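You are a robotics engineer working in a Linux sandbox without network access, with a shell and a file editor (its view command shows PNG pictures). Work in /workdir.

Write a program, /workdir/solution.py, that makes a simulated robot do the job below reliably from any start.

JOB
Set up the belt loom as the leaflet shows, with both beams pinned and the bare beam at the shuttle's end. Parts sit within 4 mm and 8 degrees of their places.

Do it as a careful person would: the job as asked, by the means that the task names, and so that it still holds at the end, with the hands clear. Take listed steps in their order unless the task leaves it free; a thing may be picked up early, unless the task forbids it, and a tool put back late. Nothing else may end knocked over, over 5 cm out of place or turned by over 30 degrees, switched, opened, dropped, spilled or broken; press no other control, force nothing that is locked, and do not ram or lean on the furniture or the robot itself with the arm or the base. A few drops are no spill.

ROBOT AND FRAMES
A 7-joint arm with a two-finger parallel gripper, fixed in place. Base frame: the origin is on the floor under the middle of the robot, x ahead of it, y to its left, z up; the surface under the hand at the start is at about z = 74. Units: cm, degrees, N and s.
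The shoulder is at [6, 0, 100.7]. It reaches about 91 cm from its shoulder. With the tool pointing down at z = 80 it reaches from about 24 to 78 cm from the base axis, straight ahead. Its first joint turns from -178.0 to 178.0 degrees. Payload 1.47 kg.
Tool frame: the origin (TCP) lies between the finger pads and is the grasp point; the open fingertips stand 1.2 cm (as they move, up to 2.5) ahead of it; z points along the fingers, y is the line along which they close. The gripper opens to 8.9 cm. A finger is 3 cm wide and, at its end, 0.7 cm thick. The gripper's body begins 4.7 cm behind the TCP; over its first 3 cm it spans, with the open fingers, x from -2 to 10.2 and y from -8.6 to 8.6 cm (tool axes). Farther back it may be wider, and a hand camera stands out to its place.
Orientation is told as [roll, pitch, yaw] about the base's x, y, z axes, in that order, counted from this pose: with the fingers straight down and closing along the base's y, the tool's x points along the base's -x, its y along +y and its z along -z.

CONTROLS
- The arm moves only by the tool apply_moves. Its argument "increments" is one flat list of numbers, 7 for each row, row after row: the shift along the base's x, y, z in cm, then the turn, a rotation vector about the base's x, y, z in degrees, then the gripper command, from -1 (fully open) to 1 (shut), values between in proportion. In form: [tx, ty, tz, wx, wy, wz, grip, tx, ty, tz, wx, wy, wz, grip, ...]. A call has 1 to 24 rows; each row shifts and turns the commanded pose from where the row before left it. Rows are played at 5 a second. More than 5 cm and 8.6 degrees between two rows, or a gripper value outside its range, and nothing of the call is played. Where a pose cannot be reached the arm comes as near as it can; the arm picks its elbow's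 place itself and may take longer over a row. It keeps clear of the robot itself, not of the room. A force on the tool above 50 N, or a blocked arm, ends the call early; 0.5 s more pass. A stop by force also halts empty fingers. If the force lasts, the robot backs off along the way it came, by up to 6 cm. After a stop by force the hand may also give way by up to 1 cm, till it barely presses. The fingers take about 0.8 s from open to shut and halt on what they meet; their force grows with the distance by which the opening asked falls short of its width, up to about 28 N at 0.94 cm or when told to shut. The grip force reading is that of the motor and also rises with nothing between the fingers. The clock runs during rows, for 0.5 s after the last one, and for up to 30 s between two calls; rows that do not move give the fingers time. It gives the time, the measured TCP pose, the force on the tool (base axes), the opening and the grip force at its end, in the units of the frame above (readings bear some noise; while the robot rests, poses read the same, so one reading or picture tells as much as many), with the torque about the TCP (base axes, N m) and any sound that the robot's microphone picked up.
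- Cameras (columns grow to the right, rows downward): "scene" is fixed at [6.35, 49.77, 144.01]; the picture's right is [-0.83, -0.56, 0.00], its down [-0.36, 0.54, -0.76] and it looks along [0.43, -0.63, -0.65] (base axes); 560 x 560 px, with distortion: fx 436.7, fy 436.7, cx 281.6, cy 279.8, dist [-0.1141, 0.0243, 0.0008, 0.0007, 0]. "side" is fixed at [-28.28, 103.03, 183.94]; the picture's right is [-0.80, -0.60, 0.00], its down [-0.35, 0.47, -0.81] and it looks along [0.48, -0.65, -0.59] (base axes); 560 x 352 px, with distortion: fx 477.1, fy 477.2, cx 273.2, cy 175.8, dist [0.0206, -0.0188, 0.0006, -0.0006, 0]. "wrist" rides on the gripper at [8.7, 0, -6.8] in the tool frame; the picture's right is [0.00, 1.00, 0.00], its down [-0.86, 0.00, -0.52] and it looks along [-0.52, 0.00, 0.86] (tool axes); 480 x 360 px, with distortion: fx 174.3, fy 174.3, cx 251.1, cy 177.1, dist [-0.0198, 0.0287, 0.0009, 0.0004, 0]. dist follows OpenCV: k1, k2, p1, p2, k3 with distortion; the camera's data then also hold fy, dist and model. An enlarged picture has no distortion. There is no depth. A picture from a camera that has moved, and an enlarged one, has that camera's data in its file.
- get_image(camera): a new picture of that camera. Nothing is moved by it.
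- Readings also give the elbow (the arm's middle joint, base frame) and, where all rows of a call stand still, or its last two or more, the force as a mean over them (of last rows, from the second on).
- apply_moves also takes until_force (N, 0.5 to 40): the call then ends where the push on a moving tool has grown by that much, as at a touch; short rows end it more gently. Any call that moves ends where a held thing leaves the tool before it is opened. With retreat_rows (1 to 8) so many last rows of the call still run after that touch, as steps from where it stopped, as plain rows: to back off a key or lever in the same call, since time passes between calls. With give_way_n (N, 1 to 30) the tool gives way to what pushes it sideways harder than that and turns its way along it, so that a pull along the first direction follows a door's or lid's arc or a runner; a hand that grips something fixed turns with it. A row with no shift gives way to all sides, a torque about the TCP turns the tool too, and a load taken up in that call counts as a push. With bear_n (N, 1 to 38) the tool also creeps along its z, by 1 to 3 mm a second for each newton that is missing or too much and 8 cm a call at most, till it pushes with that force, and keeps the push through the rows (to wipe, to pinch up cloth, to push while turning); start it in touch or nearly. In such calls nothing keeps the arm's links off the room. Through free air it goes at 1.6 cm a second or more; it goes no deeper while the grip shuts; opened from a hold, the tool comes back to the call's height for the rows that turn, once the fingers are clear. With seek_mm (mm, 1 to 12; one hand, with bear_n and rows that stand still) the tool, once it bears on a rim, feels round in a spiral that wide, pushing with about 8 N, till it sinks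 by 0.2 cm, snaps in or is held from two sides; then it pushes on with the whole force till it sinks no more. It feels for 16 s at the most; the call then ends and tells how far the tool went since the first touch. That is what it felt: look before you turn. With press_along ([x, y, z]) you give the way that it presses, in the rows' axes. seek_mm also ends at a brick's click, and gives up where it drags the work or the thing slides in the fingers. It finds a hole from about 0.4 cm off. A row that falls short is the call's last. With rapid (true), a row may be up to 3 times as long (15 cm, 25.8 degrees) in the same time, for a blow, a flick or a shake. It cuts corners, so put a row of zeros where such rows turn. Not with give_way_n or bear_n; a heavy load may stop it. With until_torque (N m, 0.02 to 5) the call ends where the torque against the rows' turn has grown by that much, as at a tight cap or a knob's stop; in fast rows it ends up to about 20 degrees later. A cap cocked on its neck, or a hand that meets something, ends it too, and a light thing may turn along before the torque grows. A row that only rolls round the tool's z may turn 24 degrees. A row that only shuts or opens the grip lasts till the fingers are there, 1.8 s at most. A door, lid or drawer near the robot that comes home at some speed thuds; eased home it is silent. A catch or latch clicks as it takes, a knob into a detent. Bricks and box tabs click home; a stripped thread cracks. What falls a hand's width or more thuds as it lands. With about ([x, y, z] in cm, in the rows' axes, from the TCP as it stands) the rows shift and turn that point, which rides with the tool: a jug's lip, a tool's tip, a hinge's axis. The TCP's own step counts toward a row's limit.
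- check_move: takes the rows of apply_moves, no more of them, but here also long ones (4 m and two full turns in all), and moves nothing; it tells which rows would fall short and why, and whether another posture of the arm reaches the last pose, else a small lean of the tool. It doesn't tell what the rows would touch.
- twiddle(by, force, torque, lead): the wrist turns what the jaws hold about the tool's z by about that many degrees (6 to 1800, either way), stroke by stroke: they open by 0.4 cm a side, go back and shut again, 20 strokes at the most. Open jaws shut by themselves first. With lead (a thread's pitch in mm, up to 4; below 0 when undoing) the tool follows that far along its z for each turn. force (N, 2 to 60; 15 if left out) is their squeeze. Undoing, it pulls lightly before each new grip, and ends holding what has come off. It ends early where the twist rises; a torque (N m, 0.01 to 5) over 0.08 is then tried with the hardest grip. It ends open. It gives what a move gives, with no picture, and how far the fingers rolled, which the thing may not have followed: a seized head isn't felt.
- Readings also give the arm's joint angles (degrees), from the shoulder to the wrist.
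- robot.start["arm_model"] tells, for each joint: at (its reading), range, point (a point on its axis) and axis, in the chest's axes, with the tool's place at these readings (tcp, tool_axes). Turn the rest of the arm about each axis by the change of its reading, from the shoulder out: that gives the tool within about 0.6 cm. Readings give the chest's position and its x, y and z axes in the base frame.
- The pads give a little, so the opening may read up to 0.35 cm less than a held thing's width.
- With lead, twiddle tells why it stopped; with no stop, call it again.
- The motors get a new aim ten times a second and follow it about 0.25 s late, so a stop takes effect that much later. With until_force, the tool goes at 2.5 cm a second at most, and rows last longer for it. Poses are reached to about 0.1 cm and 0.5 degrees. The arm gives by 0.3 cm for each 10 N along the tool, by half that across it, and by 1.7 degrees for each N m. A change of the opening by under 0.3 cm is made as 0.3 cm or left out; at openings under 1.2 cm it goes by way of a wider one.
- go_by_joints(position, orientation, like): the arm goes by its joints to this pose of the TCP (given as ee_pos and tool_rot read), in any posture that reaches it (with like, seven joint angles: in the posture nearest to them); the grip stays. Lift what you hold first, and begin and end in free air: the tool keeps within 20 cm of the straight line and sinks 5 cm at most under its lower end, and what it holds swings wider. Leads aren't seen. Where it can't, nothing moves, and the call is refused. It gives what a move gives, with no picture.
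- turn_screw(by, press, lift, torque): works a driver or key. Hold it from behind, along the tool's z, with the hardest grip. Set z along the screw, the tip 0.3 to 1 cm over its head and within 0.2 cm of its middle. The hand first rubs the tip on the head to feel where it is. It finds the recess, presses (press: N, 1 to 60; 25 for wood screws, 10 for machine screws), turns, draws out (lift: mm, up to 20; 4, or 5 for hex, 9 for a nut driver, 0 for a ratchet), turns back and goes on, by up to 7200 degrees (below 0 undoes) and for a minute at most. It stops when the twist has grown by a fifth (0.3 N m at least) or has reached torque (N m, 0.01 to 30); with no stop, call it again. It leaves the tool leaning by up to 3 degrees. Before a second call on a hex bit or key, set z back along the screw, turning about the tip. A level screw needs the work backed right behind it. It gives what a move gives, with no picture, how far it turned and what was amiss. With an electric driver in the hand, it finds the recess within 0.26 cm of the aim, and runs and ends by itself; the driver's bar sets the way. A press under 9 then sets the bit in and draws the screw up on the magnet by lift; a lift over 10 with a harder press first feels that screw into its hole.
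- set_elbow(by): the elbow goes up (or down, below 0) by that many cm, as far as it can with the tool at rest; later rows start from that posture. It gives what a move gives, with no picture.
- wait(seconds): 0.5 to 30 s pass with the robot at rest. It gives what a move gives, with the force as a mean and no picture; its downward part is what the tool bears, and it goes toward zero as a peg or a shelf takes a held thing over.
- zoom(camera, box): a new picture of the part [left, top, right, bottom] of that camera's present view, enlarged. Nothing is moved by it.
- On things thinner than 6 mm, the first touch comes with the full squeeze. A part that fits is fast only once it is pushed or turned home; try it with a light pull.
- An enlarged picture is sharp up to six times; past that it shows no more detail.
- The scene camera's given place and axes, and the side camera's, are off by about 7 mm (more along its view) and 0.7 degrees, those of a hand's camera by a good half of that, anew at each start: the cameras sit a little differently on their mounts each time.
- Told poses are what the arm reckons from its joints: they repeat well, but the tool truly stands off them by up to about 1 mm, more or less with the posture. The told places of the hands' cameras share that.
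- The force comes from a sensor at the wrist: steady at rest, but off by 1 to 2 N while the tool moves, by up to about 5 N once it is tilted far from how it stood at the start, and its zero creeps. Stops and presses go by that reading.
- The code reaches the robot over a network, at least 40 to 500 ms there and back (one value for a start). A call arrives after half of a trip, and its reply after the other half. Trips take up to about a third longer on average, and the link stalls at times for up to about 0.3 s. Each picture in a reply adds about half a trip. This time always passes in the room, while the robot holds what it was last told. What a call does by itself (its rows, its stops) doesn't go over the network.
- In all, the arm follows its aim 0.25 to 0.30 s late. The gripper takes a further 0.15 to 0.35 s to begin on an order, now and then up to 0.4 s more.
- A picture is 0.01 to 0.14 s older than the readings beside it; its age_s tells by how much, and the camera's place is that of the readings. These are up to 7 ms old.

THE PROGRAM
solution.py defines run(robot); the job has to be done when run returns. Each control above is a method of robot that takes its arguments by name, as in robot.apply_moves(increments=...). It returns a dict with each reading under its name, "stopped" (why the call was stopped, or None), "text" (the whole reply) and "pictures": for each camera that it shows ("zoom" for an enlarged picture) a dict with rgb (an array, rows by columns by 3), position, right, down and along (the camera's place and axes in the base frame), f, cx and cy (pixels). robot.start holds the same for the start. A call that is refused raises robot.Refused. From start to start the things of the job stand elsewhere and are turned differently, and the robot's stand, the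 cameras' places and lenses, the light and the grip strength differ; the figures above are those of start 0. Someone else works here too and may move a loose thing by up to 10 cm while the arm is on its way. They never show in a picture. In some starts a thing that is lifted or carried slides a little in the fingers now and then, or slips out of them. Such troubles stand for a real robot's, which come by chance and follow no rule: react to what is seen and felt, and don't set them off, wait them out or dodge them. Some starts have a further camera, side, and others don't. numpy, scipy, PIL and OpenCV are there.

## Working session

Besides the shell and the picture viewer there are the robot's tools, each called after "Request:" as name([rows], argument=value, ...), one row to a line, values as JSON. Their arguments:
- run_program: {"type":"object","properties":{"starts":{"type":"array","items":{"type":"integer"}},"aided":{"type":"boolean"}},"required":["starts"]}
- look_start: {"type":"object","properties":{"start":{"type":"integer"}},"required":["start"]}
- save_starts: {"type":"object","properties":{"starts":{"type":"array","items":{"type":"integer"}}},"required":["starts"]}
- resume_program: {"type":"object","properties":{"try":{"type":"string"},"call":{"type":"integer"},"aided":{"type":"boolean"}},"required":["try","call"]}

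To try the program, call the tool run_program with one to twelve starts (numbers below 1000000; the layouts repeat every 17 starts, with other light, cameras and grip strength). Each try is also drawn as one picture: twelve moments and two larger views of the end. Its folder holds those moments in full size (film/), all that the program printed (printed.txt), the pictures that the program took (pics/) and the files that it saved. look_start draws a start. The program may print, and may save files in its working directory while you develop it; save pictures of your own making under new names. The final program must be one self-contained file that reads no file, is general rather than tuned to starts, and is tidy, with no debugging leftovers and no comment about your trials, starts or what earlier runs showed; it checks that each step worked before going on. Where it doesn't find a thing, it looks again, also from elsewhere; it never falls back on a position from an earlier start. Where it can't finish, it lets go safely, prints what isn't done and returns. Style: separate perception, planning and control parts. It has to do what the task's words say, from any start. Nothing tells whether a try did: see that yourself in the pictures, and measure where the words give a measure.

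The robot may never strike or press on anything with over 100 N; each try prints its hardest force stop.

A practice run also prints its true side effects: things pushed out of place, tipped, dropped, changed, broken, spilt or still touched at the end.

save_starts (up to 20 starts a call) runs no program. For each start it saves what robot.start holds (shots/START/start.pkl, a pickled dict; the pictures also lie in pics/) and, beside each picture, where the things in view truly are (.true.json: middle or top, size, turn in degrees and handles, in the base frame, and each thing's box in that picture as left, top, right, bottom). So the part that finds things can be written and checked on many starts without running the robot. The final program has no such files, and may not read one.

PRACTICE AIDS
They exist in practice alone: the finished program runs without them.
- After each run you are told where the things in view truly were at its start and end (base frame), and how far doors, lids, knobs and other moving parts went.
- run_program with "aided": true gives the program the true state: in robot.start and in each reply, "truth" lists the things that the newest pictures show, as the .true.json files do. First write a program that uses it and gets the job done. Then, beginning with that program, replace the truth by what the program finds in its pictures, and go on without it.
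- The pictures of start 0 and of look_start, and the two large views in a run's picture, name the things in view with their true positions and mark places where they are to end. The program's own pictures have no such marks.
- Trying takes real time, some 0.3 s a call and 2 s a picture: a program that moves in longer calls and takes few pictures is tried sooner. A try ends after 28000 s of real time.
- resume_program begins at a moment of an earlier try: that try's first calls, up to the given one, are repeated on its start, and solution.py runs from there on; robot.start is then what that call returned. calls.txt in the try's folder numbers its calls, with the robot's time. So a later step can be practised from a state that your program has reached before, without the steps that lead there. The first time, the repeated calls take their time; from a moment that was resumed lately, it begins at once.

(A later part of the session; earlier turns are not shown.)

```bash
cd /workdir && cat src/20_perception.py
```

```text
# ======================================================================================
# Perception
# ======================================================================================

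# Limits of warmth (red over blue), tint (magenta over green) and brightness, all as natural
# logarithms and counted from the table's paint as the same camera sees it.
COLOURS = {PAINT: ((-0.3, -0.2, -0.7), (0.3, 0.2, 0.5)),
           OAK: ((0.75, -0.05, -2.2), (1.7, 0.46, 1.0)),
           WALNUT: ((0.74, 0.47, -2.2), (1.4, 0.85, 0.5)),
           GREY: ((0.45, 0.33, -1.8), (0.76, 0.58, 0.25)),
           WHITE: ((0.3, 0.25, -0.4), (0.72, 0.55, 2.0)),
           RED: ((1.0, 1.05, -3.0), (3.0, 3.0, 0.5)),
           GREEN: ((-0.3, -1.3, -2.0), (0.6, -0.25, 0.3)),
           BRASS: ((0.8, -1.2, -1.8), (2.8, 0.2, 2.0))}


class Body:
    """A thing of a known kind at an estimated pose."""

    def __init__(self, kind, pose):
        self.kind, self.shape, self.pose = kind, kind.shape, pose
        self.support = 0.0

    @property
    def centre(self):
        return self.pose[:3, 3]

    def hides(self, points, eye):
        hidden = length(np.cross(unit(points - eye), self.centre - eye)) < self.shape.radius
        if hidden.any():
            back = inverse(self.pose)
            hidden[hidden] = self.shape.hides(carry(back, points[hidden]), carry(back, eye))
        return hidden

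    def gap(self, points):
        return self.shape.gap(carry(inverse(self.pose), points))

    def underlies(self, points):
        return self.gap(points * (1 - UP) + self.centre * UP) < 0

    def overlaps(self, other):
        if length(self.centre - other.centre) > self.shape.radius + other.shape.radius:
            return False
        return np.mean(self.gap(carry(other.pose, probes(other.shape)[0])) < 0) > 0.1


def shades(rgb):
    """Warmth, tint and brightness at each pixel."""
    red, green, blue = cv2.split(np.log(cv2.GaussianBlur(np.float32(rgb), (0, 0), 1) + 4))
    return np.dstack([red - blue, red + blue - 2 * green, green])


def told_pose(picture):
    pose = frame(picture['position'])
    axes = np.column_stack([picture[name] for name in ('right', 'down', 'along')])
    pose[:3, :3] = Rotation.from_matrix(axes).as_matrix()
    return pose


class Camera:
    """The hand camera's lens, its colour cast, and (as pose) how it sits off its told place."""

    def __init__(self, picture, tool):
        self.mount = inverse(tool) @ told_pose(picture)
        self.size = np.array(picture['rgb'].shape[1::-1])
        self.lens = np.array([[picture['f'], 0, picture['cx']],
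                              [0, picture.get('fy', picture['f']), picture['cy']], [0, 0, 1]])
        self.distortion = np.array(picture.get('dist', np.zeros(5)), float)
        self.pose = np.eye(4)
        self.paint = np.zeros(3)

    def box_round(self, points, tool):
        """The part of the picture that shows the points, with the tool at the given pose."""
        local = carry(inverse(tool @ self.mount @ self.pose), points)
        local[:, 2] = np.maximum(local[:, 2], 0.5 * length(local[:, :2]))
        pixels = cv2.projectPoints(local, np.zeros(3), np.zeros(3), self.lens, self.distortion)[0][:, 0]
        low, high = np.clip([pixels.min(axis=0), pixels.max(axis=0)], 0, self.size)
        half = self.size / 2 * np.clip(((high - low + 16) / self.size).max(), 1 / 5, 1)
        middle = np.clip((low + high) / 2, half, self.size - half)
        return [round(value) for value in (*(middle - half), *(middle + half))]

    def balance(self, views):
        """Take the table's blue-green paint as the reference for all colours."""
        pixels = np.vstack([shades(view.rgb)[::4, ::4].reshape(-1, 3) for view in views])
        warmth, tint, brightness = pixels.T
        painted = (warmth + tint < -0.4) & (abs(warmth - tint) < 0.5) & (brightness > 3.6)
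        if painted.any():
            self.paint = np.median(pixels[painted], axis=0)


class View:
    """A picture without distortion, with the told pose of its camera."""

    def __init__(self, camera, picture):
        self.camera, self.rgb = camera, picture['rgb']
        self.focal, self.middle = picture['f'], np.array([picture['cx'], picture['cy']])
        self.size = np.array(self.rgb.shape[1::-1])
        self.pose = told_pose(picture)
        self.blurs = {}

    @property
    def true_pose(self):
        return self.pose @ self.camera.pose

    @cached_property
    def materials(self):
        """At each pixel one bit for each material that it could show."""
        relative = shades(self.rgb) - np.float32(self.camera.paint)
        bits = np.full(self.rgb.shape[:2], ANY, np.uint16)
        for material, limits in COLOURS.items():
            mask = cv2.inRange(relative, *limits)
            bits[(mask if material == PAINT else cv2.dilate(mask, None)) > 0] |= material
        return bits

    def materials_at(self, points):
        """The materials that show in line with each point; none where it is out of the picture."""
        pixels = self.project(points)[0] + 0.5
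        inside = np.all((pixels > 0) & (pixels < self.size), axis=1)
        columns, rows = pixels[inside].astype(int).T
        bits = np.zeros(len(points), np.uint16)
        bits[inside] = self.materials[rows, columns]
        return bits

    def blurred(self, scale):
        if scale not in self.blurs:
            self.blurs[scale] = cv2.GaussianBlur(np.float32(self.rgb), (0, 0), 0.7 * scale)
        return self.blurs[scale]

    def project(self, points):
        """The pixels of the points, and their depths."""
        local = carry(inverse(self.true_pose), points)
        depths = np.maximum(local[:, 2], 1e-3)
        return self.focal * local[:, :2] / depths[:, None] + self.middle, depths

    def showing(self, points, screens, limit):
        """The indices of the points that are in the picture and behind none of the screens.

        They are thinned out to about the limit; the second result says by what factor.
        """
        pixels, _ = self.project(points)
        shown = np.flatnonzero(np.all((pixels > 3) & (pixels < self.size - 4), axis=1))
        stride = 1 + len(shown) // limit
        shown = shown[::stride]
        for screen in screens:
            shown = shown[~screen.hides(points[shown], self.true_pose[:3, 3])]
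        return shown, stride


def leverage(pull, points, pivot):
    """How a small shift and turn about the pivot moves the points along the pulls."""
    return np.hstack([pull, np.radians(np.cross(points - pivot, pull))])


class Trace:
    """A body's edges laid over a view, with the contrast found on a line across each."""

    STEPS = 20

    def __init__(self, body, view, screens, reach):
        self.body, self.view = body, view
        shape, camera = body.shape, view.true_pose
        seen, plainness = shape.edges_seen_from(carry(inverse(body.pose), camera[:3, 3]))
        points = carry(body.pose, shape.points[seen])
        shown, stride = view.showing(points, [other for other in screens if other is not body], 700)
        self.count = len(shown)
        if not self.count:
            return
        points = points[shown]
        self.pixels, depths = view.project(points)
        along = view.project(points + shape.spans[seen[shown]] @ body.pose[:3, :3].T)[0] - self.pixels
        self.weights = plainness[shown] * length(along) * stride
        self.across = unit(along)[:, ::-1] * [1, -1]
        outward = np.sum(self.across * (self.pixels - view.middle), axis=1)
        pull = np.c_[view.focal * self.across, -outward] / depths[:, None] @ camera[:3, :3].T
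        on_view = -leverage(pull, points, camera[:3, 3])
        self.slopes = {body: leverage(pull, points, body.centre), view: on_view,
                       view.camera: on_view @ np.kron(np.eye(2), view.pose[:3, :3])}
        self.reach = max(2.0, reach * view.focal / np.median(depths))
        self.scale = int(np.ceil(2 * self.reach / self.STEPS))
        self.contrast = self.measure(np.uint16(shape.made_of[seen[shown], None] | body.kind.palette))

    def measure(self, palette):
        """The change of colour at each step across, where the body's own colour is near."""
        offsets = np.arange(-self.STEPS - 2, self.STEPS + 3) * self.scale / 2
        lines = np.float32(self.pixels[:, None] + offsets[:, None] * self.across[:, None])
        beside = np.float32(self.across[:, None, ::-1] * [1.5, -1.5] * self.scale)
        colours = sum(cv2.remap(self.view.blurred(self.scale), lines + shift, None, cv2.INTER_LINEAR,
                                borderMode=cv2.BORDER_REPLICATE) for shift in (-beside, 0, beside))
        own = cv2.remap(self.view.materials, lines, None, cv2.INTER_NEAREST) & palette
        near = cv2.dilate(own, np.ones((1, 17), np.uint8))[:, 2:-2] > 0
        return near * length(colours[:, 4:] - colours[:, :-4]) / 6

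    def merit(self, shifts):
        """How much edge lies under the points for each column of shifts (pixels)."""
        strength = np.pad(self.contrast / (self.contrast + 8), ((0, 0), (1, 1)))
        steps = np.clip(2 * shifts / self.scale + self.STEPS + 1.5, 0, 2 * self.STEPS + 2)
        return self.weights @ np.take_along_axis(strength, steps.astype(int), axis=1)

    def nearest_edges(self):
        """How far across from each point the likeliest edge lies (pixels), and how clear it is."""
        before, here, after = self.contrast[:, :-2], self.contrast[:, 1:-1], self.contrast[:, 2:]
        offsets = np.arange(1 - self.STEPS, self.STEPS) * self.scale / 2
        peaks = (here > before) & (here >= after) & (here > 2) & (abs(offsets) < 1.5 * self.reach)
        best = np.argmax(peaks * np.sqrt(here) * np.exp(-2 * (offsets / self.reach) ** 2), axis=1)
        found, before, here, after = (values[np.arange(self.count), best]
                                      for values in (peaks, before, here, after))
        fraction = (before - after) / np.minimum(before - 2 * here + after, -1e-6) / 2
        return found * (offsets[best] + fraction * self.scale / 2), found * np.minimum(here / 8, 1)


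class Fit:
    """Fits poses to the edges in some views.

    spreads tells, for each body, view or camera whose pose is to be fitted, how far off it may be:
    three shifts and three turns, or a matrix whose columns are the ways in which it may be off.
    screens are the bodies that may hide something.
    """

    def __init__(self, views, spreads, screens=()):
        self.views, self.screens = views, screens
        self.free = list(spreads)
        self.bodies = [thing for thing in self.free if isinstance(thing, Body)]
        self.priors = [thing.pose for thing in self.free]
        self.spread = block_diag(*(np.diag(s) if np.ndim(s) == 1 else s for s in spreads.values()))
        self.stiffness = np.linalg.inv(self.spread @ self.spread.T)

    def traces(self, reach):
        traces = (Trace(body, view, self.screens, reach) for view in self.views for body in self.bodies)
        return [trace for trace in traces if trace.count]

    def slopes(self, trace):
        return np.hstack([trace.slopes.get(thing, np.zeros((trace.count, 6))) for thing in self.free])

    def move(self, step):
        for thing, part in zip(self.free, step.reshape(-1, 6)):
            thing.pose = nudged(thing.pose, part)

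    def search(self, reach):
        """Try many poses within the spreads and move to the one that lies on the most edge."""
        traces = [(trace, np.float32(self.slopes(trace) @ self.spread)) for trace in self.traces(reach)]
        random = np.random.default_rng(0)
        best = np.zeros((len(self.spread), 1))
        for width, count in ((1.0, 400), (0.3, 150)):
            tries = np.float32(np.hstack([best, best + width * random.normal(size=(len(best), count))]))
            best = tries[:, [np.argmax(sum(trace.merit(slopes @ tries) for trace, slopes in traces))]]
        self.move(self.spread @ best)
        return self

    def refine(self, *reaches):
        """Draw the outlines onto the nearest edges, looking as far as each reach (cm) in turn."""
        for reach in reaches:
            traces = self.traces(reach)
            if not traces:
                break
            slopes = np.vstack([self.slopes(trace) for trace in traces])
            offsets, clearness = np.hstack([trace.nearest_edges() for trace in traces])
            tolerance = np.concatenate([np.full(trace.count, trace.reach / 2) for trace in traces])
            weights = 0.3 * clearness * np.concatenate([trace.weights for trace in traces]) / tolerance
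            drift = np.concatenate([difference(thing.pose, prior)
                                    for thing, prior in zip(self.free, self.priors)])
            step = np.zeros(len(drift))
            for _ in range(5):
                trust = weights / (1 + ((slopes @ step - offsets) / tolerance) ** 2) ** 2
                step = np.linalg.solve(slopes.T @ (trust[:, None] * slopes) + self.stiffness,
                                       slopes.T @ (trust * offsets) - self.stiffness @ drift)
            self.move(step)
        return self


def edge_support(body, views, screens):
    """The share of the body's edges that the views show where they should be."""
    found, expected = 0.0, 20.0
    for view in views:
        trace = Trace(body, view, screens, 0.04)
        if trace.count:
            offsets, clearness = trace.nearest_edges()
            found += trace.weights @ (np.sqrt(clearness) * np.exp(-2 * (offsets / trace.reach) ** 2))
            expected += trace.weights.sum()
    return found / expected


def colour_support(body, views, screens):
    """The share of the body's surface that shows in the right colour, for its worst material."""
    points, materials = body.shape.skin
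    points = carry(body.pose, points)
    found, expected = np.zeros((2, len(points)))
    for view in views:
        shown, _ = view.showing(points, {body, *screens}, 500)
        found[shown] += view.materials_at(points[shown]) & materials[shown] > 0
        expected[shown] += 1
    return min(found[materials == material].sum() / (expected[materials == material].sum() + 1)
               for material in body.shape.materials)


def support(body, views, screens):
    return edge_support(body, views, screens) * np.sqrt(colour_support(body, views, screens))


@lru_cache(maxsize=None)
def probes(shape):
    """Points just inside and just outside of a shape's edges."""
    depth = 0.35 if shape.radius < 9.5 else 1.2
    chosen = np.random.default_rng(0).permutation(np.flatnonzero(~shape.on_rim))
    points, outward = shape.points[chosen], unit(sum(shape.faces)[chosen])
    inner, outer = points - depth * outward, points + (depth + 0.6) * outward
    plain = [solid for solid in shape.solids if solid.material != ANY]
    usable = (shape.gap(outer) > 0.5) & (np.min([solid.gap(points) for solid in plain], axis=0) < 0.01)
    return inner[usable][:160], outer[usable][:160]


class Volume:
    """The space over the table through which no view sees the table's paint."""

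    CELL = 0.5
    CORNER = np.array([0.0, -90.0, TABLE_TOP - 0.25])
    CELLS = (240, 360, 72)
    STRIDES = np.array([CELLS[1] * CELLS[2], CELLS[2], 1])

    def __init__(self, views):
        ground = self.CORNER + self.CELL * np.argwhere(np.ones((*self.CELLS[:2], 1))) + 0.25 * UP
        painted = sum(view.materials_at(ground) & PAINT > 0 for view in views) >= 2
        patches, _ = ndimage.label(ndimage.binary_opening(painted.reshape(self.CELLS[:2]), iterations=2))
        large = (patches > 0) & (np.bincount(patches.ravel())[patches] > 1000)
        outline = cv2.convexHull(cv2.findNonZero(np.uint8(large)))
        top = cv2.erode(cv2.fillConvexPoly(np.uint8(large), outline, 1), None, iterations=2)
        self.table = ground[top.ravel() > 0]
        overhang = np.roll(top, round(15 / self.CELL), axis=0)
        footprint, layers = ground[(top | overhang).ravel() > 0], []
        for level in range(54):
            points = footprint + (level + 0.5) * self.CELL * UP
            for view in views:
                points = points[view.materials_at(points) & PAINT == 0]
            layers.append(points)
        self.points = np.vstack(layers)
        self.seen = np.column_stack([view.materials_at(self.points) for view in views])

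    def explain(self, body):
        """Take away what the body accounts for."""
        left = length(self.points - body.centre) > body.shape.radius + 1
        left[~left] = body.gap(self.points[~left]) > 0.1
        self.points, self.seen = self.points[left], self.seen[left]

    def shares(self, materials):
        """For each point, the share of the views that see one of the materials there."""
        looks = np.count_nonzero(self.seen, axis=1)
        return np.count_nonzero(self.seen & materials, axis=1) / np.maximum(looks, 3)

    def index(self, offsets):
        return np.round(offsets / self.CELL).astype(int) @ self.STRIDES

    def evidence(self, kind):
        """A function that rates a pose of this kind, when shifted sideways by each of some spots."""
        cells = np.zeros(np.prod(self.CELLS), np.float32)
        cells[self.index(self.points - self.CORNER)] = self.shares(kind.palette) ** 2

        def rate(pose, spots=np.zeros((1, 3)), thinning=1):
            inside, outside = (
                cells.take(self.index(spots)[:, None] + self.index(carry(pose, points[::thinning]) - self.CORNER),
                           mode='clip').mean(axis=1) for points in probes(kind.shape))
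            return inside - outside

        return rate

    def guesses(self, kind, stands):
        """Scores and poses at which a thing of this kind could rest, best first."""
        rate, core = self.evidence(kind), kind.shape.solids[0]
        berths = [stand.pose @ berth.pose for stand in stands for berth in RACKED + LOOM
                  if berth.stand is stand.kind and berth.kind is kind]
        found = [(1.35 * rate(pose)[0], pose) for pose in berths]
        likely = self.points[self.shares(core.material) > 0.3]
        surfaces = np.full(len(likely), TABLE_TOP)
        for stand in stands:
            surfaces[stand.underlies(likely)] = stand.centre[2] + stand.shape.corners[:, 2].max()
        for rest, surface in itertools.product(kind.rests, np.unique(surfaces)):
            lying = raised(rest, kind.resting(rest, surface))
            anchor = carry(lying, core.centre)
            spots = likely[(surfaces == surface) & (abs(likely[:, 2] - anchor[2]) <= self.CELL / 2)] * (1 - UP)
            for yaw in range(0, 360, 6):
                found += self.peaks(rate, yawed(yaw) @ frame(anchor * (UP - 1)) @ lying, spots)
        return sorted(found, key=lambda guess: -guess[0])

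    def leaning_guesses(self, kind, _stands):
        """The same for a part that has come to rest at any angle, against something else."""
        if kind not in PARTS:
            return []
        rate, core = self.evidence(kind), kind.shape.solids[0]
        spots = self.points[(self.shares(core.material) > 0.5) & (self.shares(kind.palette) > 0.75)
                            & (abs(self.points[:, 2] - TABLE_TOP - 7) < 6.5)] - self.CORNER * UP
        spots = spots[::1 + len(spots) // 3000]
        found = []
        for turn in Rotation.random(1500, random_state=0).as_rotvec(degrees=True):
            found += self.peaks(rate, frame(self.CORNER * UP, turn) @ frame(-core.centre), spots)
        return sorted(found, key=lambda guess: -guess[0])

    @staticmethod
    def peaks(rate, pose, spots):
        spots = spots[np.argsort(-rate(pose, spots, 8))[:60]]
        scores = rate(pose, spots)
        while len(scores) and scores.max() > 0.1:
            spot = spots[scores.argmax()]
            yield scores.max(), frame(spot) @ pose
            scores[length(spots - spot) < 2.5] = 0


RESTING = (0.3, 0.3, 0.06, 0.5, 0.5, 7.0)


def best_fit(kind, poses, views, screens, spread=RESTING):
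    """Fit a thing of this kind from each of the poses; give the one that the views bear out best."""
    bodies = [Body(kind, pose) for pose in poses]
    for body in bodies:
        Fit(views, {body: spread}, screens).search(1.2).refine(0.5, 0.25, 0.12, 0.06)
        body.support = support(body, views, screens)
        note('guess', kind.name, body.pose, body.support)  # DEV
    return max(bodies, key=lambda body: body.support + 0.03 * body.pose[2, 2])


def find(kind, count, guesses, views, known):
    """Up to so many bodies of this kind that the views bear out, best first."""
    found = []
    while guesses and len(found) < count + 3 and sum(body.support > 0.55 for body in found) < count:
        top_score, top_pose = guesses[0]
        near = [length(pose[:2, 3] - top_pose[:2, 3]) < 0.6 * kind.shape.radius for _, pose in guesses]
        rivals = []
        for score, pose in itertools.compress(guesses, near):
            if len(rivals) == 8 or (rivals and score < 0.6 * top_score):
                break
            if all(kind.mismatch(pose, other)[1] > 20 or abs(pose[2, 3] - other[2, 3]) > 0.5
                   for other in rivals):
                rivals.append(pose)
        body = best_fit(kind, rivals, views, known)
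        note('spot', kind.name, top_score, len(rivals), body.pose, body.support)  # DEV
        found.append(body)
        guesses = list(itertools.compress(guesses, np.logical_not(near)))
        if body.support > 0.4:
            guesses = [guess for guess in guesses if not body.overlaps(Body(kind, guess[1]))]
    return sorted(found, key=lambda body: -body.support)[:count]


def spread_about(pivot, body, spread):
    """The ways in which a body may be off, given along and about the axes of another pose."""
    axes = pivot[:3, :3]
    swing = np.radians(np.cross(axes.T, body.centre - pivot[:3, 3])).T
    return np.block([[axes, swing], [np.zeros((3, 3)), axes]]) * spread


def levelled(body):
    """The body's pose, set flat on the table."""
    yaw = np.degrees(np.arctan2(body.pose[1, 0], body.pose[0, 0]))
    return frame((*body.centre[:2], body.kind.resting(np.eye(4))), (0, 0, yaw))


class Bench:
    """What is known of the things on the table."""

    CREDIBLE = 0.36

    def __init__(self):
        self.bodies = []
        self.table = np.zeros((0, 3))

    def all(self, *kinds):
        return [body for body in self.bodies if body.kind in kinds]

    def missing(self):
        return [kind for kind in KINDS if len(self.all(kind)) < kind.count]

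    @property
    def base(self):
        return self.all(BASE)[0]

    def occupant(self, berth):
        """The part that sits properly in a berth of the loom, if there is one."""
        for body in self.all(berth.kind) if self.all(BASE) else []:
            distance, angle = berth.kind.mismatch(body.pose, self.base.pose @ berth.pose)
            if distance < 0.35 and angle < 6:
                return body
        return None

    def calibrate(self, views):
        """Fit the camera's seat on its mount to the base. Tells whether the base was found."""
        camera = views[0].camera
        if not self.all(BASE):
            camera.balance(views)
        found = self.all(BASE) or find(BASE, 1, Volume(views).guesses(BASE, []), views, [])
        for base in found:
            base.pose = levelled(base)
            Fit(views, {base: (1, 1, 0.01, 0.01, 0.01, 3), camera: (0.4, 0.4, 1, 0.4, 0.4, 0.4)},
                self.bodies).refine(2, 1.5, 1, 0.7, 0.5, 0.3, 0.2, 0.1, 0.05)
            note('calibrate', camera.pose, base.pose, support(base, views, self.bodies))  # DEV
        return bool(found)

    def survey(self, views):
        """Keep the things that are still where they were, and search for the others."""
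        volume = Volume(views)
        self.table = volume.table
        self.bodies = [body for body in self.bodies if support(body, views, self.bodies) > 0.45]
        for body in self.bodies:
            volume.explain(body)
        for guess in (volume.guesses, volume.leaning_guesses):
            for kind in self.missing():
                count = kind.count - len(self.all(kind))
                for body in find(kind, count, guess(kind, self.all(*STANDS)), views, self.bodies):
                    note('found', kind.name, body.pose, body.support)  # DEV
                    if body.support > self.CREDIBLE:
                        self.bodies.append(body)
                        volume.explain(body)

    def inspect(self, body, views, screens, spread=(0.15, 0.15, 0.06, 0.5, 0.5, 3.0)):
        """Fit a part afresh to close views. Tells whether it is there."""
        poses = [body.pose @ turn for turn in body.kind.lookalikes]
        screens = [other for other in self.bodies + screens if other is not body]
        best = best_fit(body.kind, poses, views, screens, spread)
        note('inspect', body.kind.name, best.pose, difference(best.pose, body.pose), best.support)  # DEV
        show('inspect', views, [best], screens)  # DEV
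        if best.support > self.CREDIBLE:
            body.pose = best.pose
        return best.support > self.CREDIBLE

    def refit_base(self, views, screens):
        """Fit the base afresh, taking along what is on it. Tells whether it is there."""
        base = Body(BASE, levelled(self.base))
        others = [body for body in self.bodies if body is not self.base]
        Fit(views, {base: (0.15, 0.15, 0.08, 0.04, 0.04, 0.2)},
            others + screens).search(0.5).refine(0.2, 0.1, 0.05, 0.05)
        rating = support(base, views, others + screens)
        note('base', difference(base.pose, self.base.pose), rating)  # DEV
        if rating < self.CREDIBLE:
            return False
        shift = base.pose @ inverse(self.base.pose)
        for body in [body for body in self.bodies if self.base.underlies(body.centre[None])[0]]:
            body.pose = shift @ body.pose
        return True

    def refit_held(self, part, views, hand):
        """Fit a part between the fingers, where it may have slid. Tells whether it is there."""
        pads, expected = hand.pose @ frame((0, 0, 1.5)), part.pose
        screens = self.bodies + [hand]
        tries = []
        for slide, twist in ((0.1, 1.0), (0.4, 5.0), (0.8, 15.0)):
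            body = Body(part.kind, expected)
            spread = spread_about(pads, body, (slide, 0.1, slide, 0.7, twist, 0.7))
            Fit(views, {body: spread}, screens).search(0.3 + 4 * slide).refine(slide, 0.15, 0.08, 0.04, 0.04)
            body.support = support(body, views, screens)
            note('held', slide, difference(inverse(hand.pose) @ body.pose, inverse(hand.pose) @ expected), body.support)  # DEV
            tries.append((body.support - 0.05 * slide, body.pose))
            if body.support > 0.6 and len(tries) > 1:
                break
        rating, pose = max(tries, key=lambda entry: entry[0])
        if rating > self.CREDIBLE:
            part.pose = pose
        return rating > self.CREDIBLE
```

```bash
cd /workdir && cat src/30_planning.py
```

```text
# ======================================================================================
# Planning
# ======================================================================================

FINGERS_DOWN = frame(turn=(0, 180, 0))
HOVER = 7.0
CRUISE = TABLE_TOP + 16


def pointing(yaw, tilt=0.0, roll=0.0):
    """The tool's turn: fingers down, leant about the closing line, then across it, then yawed."""
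    return yawed(yaw) @ frame(turn=(roll, 0, 0)) @ FINGERS_DOWN @ frame(turn=(0, tilt, 0))


def survey_poses(turn):
    """Tool poses from which the hand camera sees all of the table that the arm can reach.

    Each turn gives other ones.
    """
    swivel, back = (0, 18, -18)[turn % 3], (0, 7, 3)[turn % 3]
    rows = ((90, -12, 35, (-43, -17, 18)), (180, 8, 32, (37, 0, -38)), (270, -12, 35, (-20, 15, 42)))
    return [frame((54 - back - y * y / 200, y, TABLE_TOP + height)) @ pointing(yaw + swivel, tilt)
            for yaw, tilt, height, ys in rows for y in ys]


class Linkage:
    """The arm's kinematics."""

    def __init__(self, start):
        model, chest = start['arm_model'], frame(start['chest position'])
        chest[:3, :3] = np.transpose(start['chest axes'])
        tool = frame(model['tcp'])
        tool[:3, :3] = np.transpose(model['tool_axes'])
        self.tool = chest @ tool
        self.readings, self.ranges = np.array(model['at']), np.array(model['range'])
        self.points = carry(chest, np.array(model['point']))
        self.axes = unit(np.array(model['axis']) @ chest[:3, :3].T)
        self.shoulder, elbow, wrist = self.points[[1, 3, 5]]
        self.span = length(elbow - self.shoulder) + length(wrist - elbow)

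    def forward(self, joints):
        """The tool's pose, and the point and axis of each joint."""
        moved, points, axes = np.eye(4), [], []
        for point, axis, angle in zip(self.points, self.axes, joints - self.readings):
            points.append(carry(moved, point))
            axes.append(moved[:3, :3] @ axis)
            turn = frame(turn=axis * angle)
            turn[:3, 3] = point - turn[:3, :3] @ point
            moved = moved @ turn
        return moved @ self.tool, np.array(points), np.array(axes)

    def posture(self, tool):
        """Joint angles that reach the pose comfortably with the elbow up, or None."""
        x, y, _ = tool[:3, 3] - 24 * tool[:3, 2] - self.shoulder
        azimuth, yaw = np.degrees([np.arctan2(y, x), np.arctan2(-tool[0, 1], tool[1, 1])])
        joints, used = np.array([azimuth, 10, 0, 105, 0, 85, 180 + azimuth - yaw]), [0, 1, 3, 4, 5, 6]
        for _ in range(14):
            pose, points, axes = self.forward(joints)
            error = difference(tool, pose)
            if length(error) < 0.05:
                joints[6] = (joints[6] + 180) % 360 - 180
                inside = np.all((joints > self.ranges[:, 0] + 7) & (joints < self.ranges[:, 1] - 7))
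                bent = length(points[5] - self.shoulder) < self.span - 0.8 and joints[5] > 10
                return joints if inside and bent else None
            slopes = np.hstack([np.radians(np.cross(axes, pose[:3, 3] - points)), axes])[used].T
            step = np.linalg.solve(slopes.T @ slopes + 1e-4 * np.eye(6), slopes.T @ error)
            joints[used] += step * min(1, 30 / abs(step).max())
        return None


class Terrain:
    """The height of everything on the table, widened by several margins."""

    CELL = 0.25
    CORNER = np.array([-20.0, -100.0])
    CELLS = np.array([560, 800])
    CROWDING = {1.75: 0.0, 1.0: 0.7, 0.5: 2.0, 0.25: 5.0}
    WIDE = 4.0

    def __init__(self, bodies):
        heights = np.full(self.CELLS, TABLE_TOP, np.float32)
        for body in bodies:
            points = carry(body.pose, body.shape.skin[0])
            np.maximum.at(heights, self.cells(points), np.float32(points[:, 2]))
        heights = cv2.morphologyEx(heights, cv2.MORPH_CLOSE, np.ones((3, 3)))
        self.maps = {}
        for margin in (*self.CROWDING, self.WIDE):
            size = 2 * round(margin / self.CELL) + 1
            self.maps[margin] = cv2.dilate(heights, cv2.getStructuringElement(cv2.MORPH_ELLIPSE, (size, size)))

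    def cells(self, points):
        cells = ((points[:, :2] - self.CORNER) / self.CELL).astype(int)
        return tuple(np.clip(cells, 0, self.CELLS - 1).T)

    def headroom(self, points, margin):
        return (points[:, 2] - self.maps[margin][self.cells(points)]).min()

    def crowding(self, points):
        """The cost of coming straight down to these points."""
        return next((cost for margin, cost in self.CROWDING.items() if self.headroom(points, margin) > -0.05),
                    np.inf)

    def room(self, points):
        """How far each point is from the nearest thing."""
        bare = self.maps[self.CELL] <= TABLE_TOP
        return self.CELL * ndimage.distance_transform_edt(bare)[self.cells(points)]


@lru_cache(maxsize=None)
def hand_points(opening):
    solids = fingers(opening).shape.solids
    return np.vstack([PALM, *(solid.skin(0.35 if solid.centre[2] > -1 else 0.8) for solid in solids)])


# A way to hold a part: the tool's pose in the part's frame, and the width between the pads.
Grip = namedtuple('Grip', 'cost pose width')
# One pick and place; slack is how much wider than the part the fingers open at either end.
Plan = namedtuple('Plan', 'cost part grip goal berth pick_slack place_slack')
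NO_PLAN = Plan(np.inf, *[None] * 6)


@lru_cache(maxsize=None)
def grips(kind):
    def signed(angles):
        return sorted({sign * angle for angle in angles for sign in (-1, 1)})

    handling = HANDLING[kind]
    return [Grip(hold_rank + 1.5 * depth_rank + abs(roll) / 8,
                 frame((0, *hold)) @ pointing(spin, tilt, roll) @ frame((0, 0, depth - FINGERTIP)), width)
            for hold_rank, hold in enumerate(handling.holds)
            for depth_rank, depth in enumerate(handling.depths)
            for spin, width in handling.widths.items()
            for tilt in signed(handling.tilts) for roll in signed(handling.rolls)]


def lean_cost(tool):
    lean = np.degrees(np.arccos(np.clip(-tool[..., 2, 2], -1, 1)))
    return np.where(lean < 62, (lean / 18) ** 2, np.inf)


class Planner:
    """Chooses grips, places to set things down, and routes."""

    SLACKS = {2.0: 0.0, 1.3: 0.5, 0.8: 1.5}

    def __init__(self, linkage, bench):
        self.linkage, self.bench = linkage, bench

    def terrain(self, without=None):
        return Terrain([body for body in self.bench.bodies if body is not without])

    def strain(self, tool, terrain):
        """The cost of working at a pose, for the arm."""
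        low = self.linkage.posture(tool)
        high = None if low is None else self.linkage.posture(raised(tool, HOVER + 2))
        if high is None:
            return np.inf
        points = self.linkage.forward(low)[1]
        if terrain.headroom(np.linspace(points[3], points[5], 8), Terrain.WIDE) < 7:
            return np.inf
        spare = self.linkage.span - length(self.linkage.forward(high)[1][5] - self.linkage.shoulder)
        return max(0, 3 - spare) + max(0, abs(low[6]) - 150) / 20 + max(0, 28 - low[5]) / 8

    def approach(self, tool, width, terrain):
        """The cost of opening or shutting the hand at a pose, and the slack to open it by."""
        cost, slack = min((cost + terrain.crowding(carry(tool, hand_points(round(width + slack, 1)))), slack)
                          for slack, cost in self.SLACKS.items())
        return (cost + self.strain(tool, terrain) if cost < np.inf else cost), slack

    def transfer(self, part, start, goal, berth, terrain, limit=np.inf):
        """The cheapest way to take a part from one pose to another, if it is under the limit."""
        ends = goal @ part.kind.twins[::max(1, len(part.kind.twins) // 24)]
        choices = grips(part.kind)
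        poses = np.array([grip.pose for grip in choices])
        bounds = (np.array([grip.cost for grip in choices]) + lean_cost(start @ poses))[:, None] \
            + lean_cost(ends @ poses[:, None])
        known = {}

        def approach(tool, width):
            key = tuple(np.round(tool[:3], 2).ravel())
            if key not in known:
                known[key] = self.approach(tool, width, terrain)
            return known[key]

        best = NO_PLAN
        for row, column in zip(*np.unravel_index(np.argsort(bounds, axis=None), bounds.shape)):
            if bounds[row, column] >= min(limit, best.cost):
                break
            grip, end = choices[row], ends[column]
            picking, pick_slack = approach(start @ grip.pose, grip.width)
            if bounds[row, column] + picking < min(limit, best.cost):
                placing, place_slack = approach(raised(end @ grip.pose, HANDLING[part.kind].drop), grip.width)
                cost = bounds[row, column] + picking + placing
                if cost < min(limit, best.cost):
                    best = Plan(cost, part, grip, end, berth, pick_slack, place_slack)
        return best

    def free_spots(self, terrain, count=2):
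        """Bare places on the table that are handy for the arm."""
        spots = self.bench.table[::7]
        outline = cv2.convexHull(np.float32(spots[:, :2]))
        inset = [cv2.pointPolygonTest(outline, spot[:2], True) for spot in spots]
        reach = length((spots - self.linkage.shoulder)[:, :2])
        merit = np.minimum(np.minimum(terrain.room(spots), inset), 13) - 0.25 * abs(reach - 46)
        for _ in range(count):
            spot = spots[merit.argmax()]
            yield spot
            merit[length(spots - spot) < 15] = -np.inf

    def layovers(self, kind, terrain):
        """Poses in which a part can be set down on the bare table."""
        for spot, rest, yaw in itertools.product(self.free_spots(terrain), kind.rests, range(0, 360, 45)):
            pose = frame((*spot[:2], kind.resting(rest)), (0, 0, yaw)) @ rest
            if terrain.crowding(carry(pose, kind.shape.skin[0])) == 0:
                yield pose

    def plan(self, berths, parts):
        """The best next move that brings one of the parts to one of the berths, or on its way there."""
        best = NO_PLAN
        terrains = {part: self.terrain(part) for part in parts}
        for part, berth in itertools.product(parts, berths):
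            plan = self.transfer(part, part.pose, self.bench.base.pose @ berth.pose, berth,
                                 terrains[part], best.cost)
            best = plan if plan.cost < best.cost else best
        total, detour = best.cost, 16
        for part, berth in itertools.product(parts, berths):
            for layover in self.layovers(part.kind, terrains[part]) if total > detour else ():
                first = self.transfer(part, part.pose, layover, None, terrains[part], total - detour)
                if first.cost < np.inf:
                    second = self.transfer(part, layover, self.bench.base.pose @ berth.pose, berth,
                                           terrains[part], total - detour - first.cost)
                    if second.cost < np.inf:
                        best, total = first, detour + first.cost + second.cost
        return best

    def aloft(self, tool, load, height, inward):
        """The pose lifted until all of the load is above a height, and drawn in towards mid reach."""
        pose = raised(tool, max(0, height - carry(tool, load)[:, 2].min()))
        radial = (tool[:3, 3] - self.linkage.shoulder) * (1 - UP)
        pose[:3, 3] -= unit(radial) * np.clip(length(radial) - 42, -inward, inward)
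        return pose

    def route(self, start, end, load):
        """Two poses above the start and the end, between which the arm can swing by its joints."""
        terrain = self.terrain()
        for extra, inward in ((0, 0), (0, 4), (0, 9), (6, 9), (6, 16), (14, 16), (14, 30)):
            poses = [self.aloft(tool, load, CRUISE + extra, inward) for tool in (start, end)]
            postures = [self.linkage.posture(pose) for pose in poses]
            if any(posture is None for posture in postures):
                continue
            path = (self.linkage.forward(joints)[0] for joints in np.linspace(*postures, 25))
            if all(terrain.headroom(carry(pose, load), Terrain.WIDE) > 2 for pose in path):
                return poses
        return poses

    def viewpoints(self, target):
        """Tool poses from which the hand camera sees a point closely from three sides."""
        x, y, _ = target - self.linkage.shoulder
        azimuth = np.degrees(np.arctan2(y, x))
        poses = (frame(target) @ pointing(azimuth + side, tilt) @ frame((2, 0, -19))
                 for side, tilt in ((270, -15), (180, 15), (90, -15)))
        return [pose for pose in poses if self.linkage.posture(pose) is not None]
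```

```bash
cd /workdir && ls runs runs/007_start0 | head -40; wc runs/007_start*/log.txt; grep -n "SETBACK\|====\|END" runs/007_start*/log.txt | cut -c1-220
```

```text
runs:
002_start0
003_start0
004_start0
005_start0
006_start1
006_start19
006_start20
006_start24
006_start26
006_start27
006_start30
006_start31
006_start32
006_start33
007_start0
007_start26

runs/007_start0:
calls.txt
dbg
film
film.png
log.txt
pics
printed.txt
solution.py
  555  5622 32494 runs/007_start0/log.txt
  561  5854 33425 runs/007_start26/log.txt
 1116 11476 65919 total
runs/007_start0/log.txt:117:52 ==== plan shuttle 0.35 [40.27 10.51 77.25|-179.9 -0.1 167.1] [42.78 -11.92 79.22|180.0 -0.0 83.6] 2.00 2.00 True
runs/007_start0/log.txt:147:86 ==== plan short post 0.00 [43.90 20.30 79.99|179.9 0.1 -113.5] [62.22 -9.22 81.04|-180.0 -0.0 -96.3] 2.00 2.00 True
runs/007_start0/log.txt:201:126 ==== plan short post 0.00 [69.96 -2.74 79.99|179.9 -0.1 -140.6] [61.16 -18.77 81.08|-179.9 0.1 -96.3] 2.00 2.00 True
runs/007_start0/log.txt:240:161 ==== plan short post 0.00 [69.07 25.53 80.00|179.9 0.1 161.5] [35.35 -6.26 81.05|179.9 0.1 -96.4] 2.00 2.00 True
runs/007_start0/log.txt:266:189 SETBACK the short post cannot be made out between the fingers
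runs/007_start0/log.txt:271:217 ==== plan short post 0.00 [62.69 26.92 79.99|179.9 0.1 -6.0] [34.28 -15.85 81.02|-179.9 -0.0 83.6] 2.00 2.00 True
runs/007_start0/log.txt:322:260 ==== plan tall post 0.00 [61.30 10.05 85.13|179.9 0.1 -88.5] [51.27 -8.05 85.04|180.0 -0.0 -6.3] 2.00 2.00 True
runs/007_start0/log.txt:361:296 ==== plan tall post 0.00 [61.38 4.09 85.10|179.8 -0.1 1.8] [50.17 -17.57 84.99|-180.0 -0.0 -96.4] 2.00 2.00 True
runs/007_start0/log.txt:381:316 SETBACK the tall post cannot be made out between the fingers
runs/007_start0/log.txt:399:341 ==== plan red warp beam 0.39 [54.90 -31.48 76.85|179.9 -8.0 -2.7] [61.68 -13.77 82.65|180.0 -8.0 -96.3] 2.00 2.00 True
runs/007_start0/log.txt:434:380 ==== plan bare beam 0.40 [66.75 -37.62 76.89|-179.9 8.2 -179.8] [34.87 -10.76 82.71|-180.0 8.0 83.6] 2.00 2.00 True
runs/007_start0/log.txt:468:413 ==== plan pin 0.00 [40.78 -52.08 84.04|-180.0 -0.2 -74.7] [62.51 -6.24 84.79|-180.0 -0.0 -96.4] 2.00 2.00 True
runs/007_start0/log.txt:500:452 ==== plan pin 0.00 [46.53 -50.51 84.02|-180.0 -0.2 -89.4] [35.66 -3.25 84.78|180.0 0.0 -51.2] 2.00 2.00 True
runs/007_start0/log.txt:532:486 ==== plan bare beam 1.46 [34.05 -11.17 82.64|168.6 -7.2 85.3] [34.80 -10.79 82.68|180.0 -8.0 -96.4] 2.00 2.00 True
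runs/007_start0/log.txt:538:493 SETBACK the bare beam lies otherwise than it seemed
runs/007_start0/log.txt:555:517 END real 473 cpu 55
runs/007_start26/log.txt:108:53 ==== plan shuttle 0.18 [38.74 19.82 77.24|-179.8 -0.0 138.4] [40.27 -8.65 79.21|180.0 -0.0 69.6] 2.00 2.00 True
runs/007_start26/log.txt:138:89 ==== plan short post 0.00 [67.35 12.29 80.01|180.0 -0.0 -124.5] [59.78 -10.75 81.00|-180.0 0.1 -20.4] 2.00 2.00 True
runs/007_start26/log.txt:189:142 ==== plan short post 0.00 [48.77 35.15 80.01|-180.0 0.1 -60.7] [56.38 -19.79 80.99|180.0 0.0 -110.4] 2.00 2.00 True
runs/007_start26/log.txt:228:182 ==== plan short post 0.00 [67.47 25.55 80.00|-179.8 0.1 -46.9] [34.42 -1.36 81.03|-180.0 0.0 -20.4] 2.00 2.00 True
runs/007_start26/log.txt:265:215 ==== plan short post 1.50 [62.90 32.96 76.98|179.9 -0.1 74.1] [52.50 39.00 77.00|180.0 0.0 180.0] 2.00 2.00 False
runs/007_start26/log.txt:301:249 ==== plan short post 15.06 [50.55 38.99 77.18|-179.8 -43.3 -0.1] [30.41 -12.19 81.70|180.0 45.1 -110.3] 2.00 2.00 True
runs/007_start26/log.txt:351:294 SETBACK the short post cannot be made out between the fingers
runs/007_start26/log.txt:353:320 ==== plan short post 0.00 [31.08 -10.38 82.40|-179.7 0.1 -20.3] [31.09 -10.43 81.04|-180.0 0.0 -20.3] 2.00 2.00 True
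runs/007_start26/log.txt:360:330 SETBACK the short post lies otherwise than it seemed
runs/007_start26/log.txt:365:355 ==== plan tall post 0.00 [58.10 17.19 85.12|-179.9 0.1 97.3] [49.43 -6.98 85.04|-180.0 0.0 -20.3] 2.00 2.00 True
runs/007_start26/log.txt:461:446 ==== plan tall post 0.00 [58.91 11.20 85.04|179.9 0.4 -81.7] [46.08 -15.95 84.99|180.0 -0.0 -20.4] 2.00 2.00 True
runs/007_start26/log.txt:559:509 SETBACK the tall post does not go in
runs/007_start26/log.txt:561:538 END real 526 cpu 54
```

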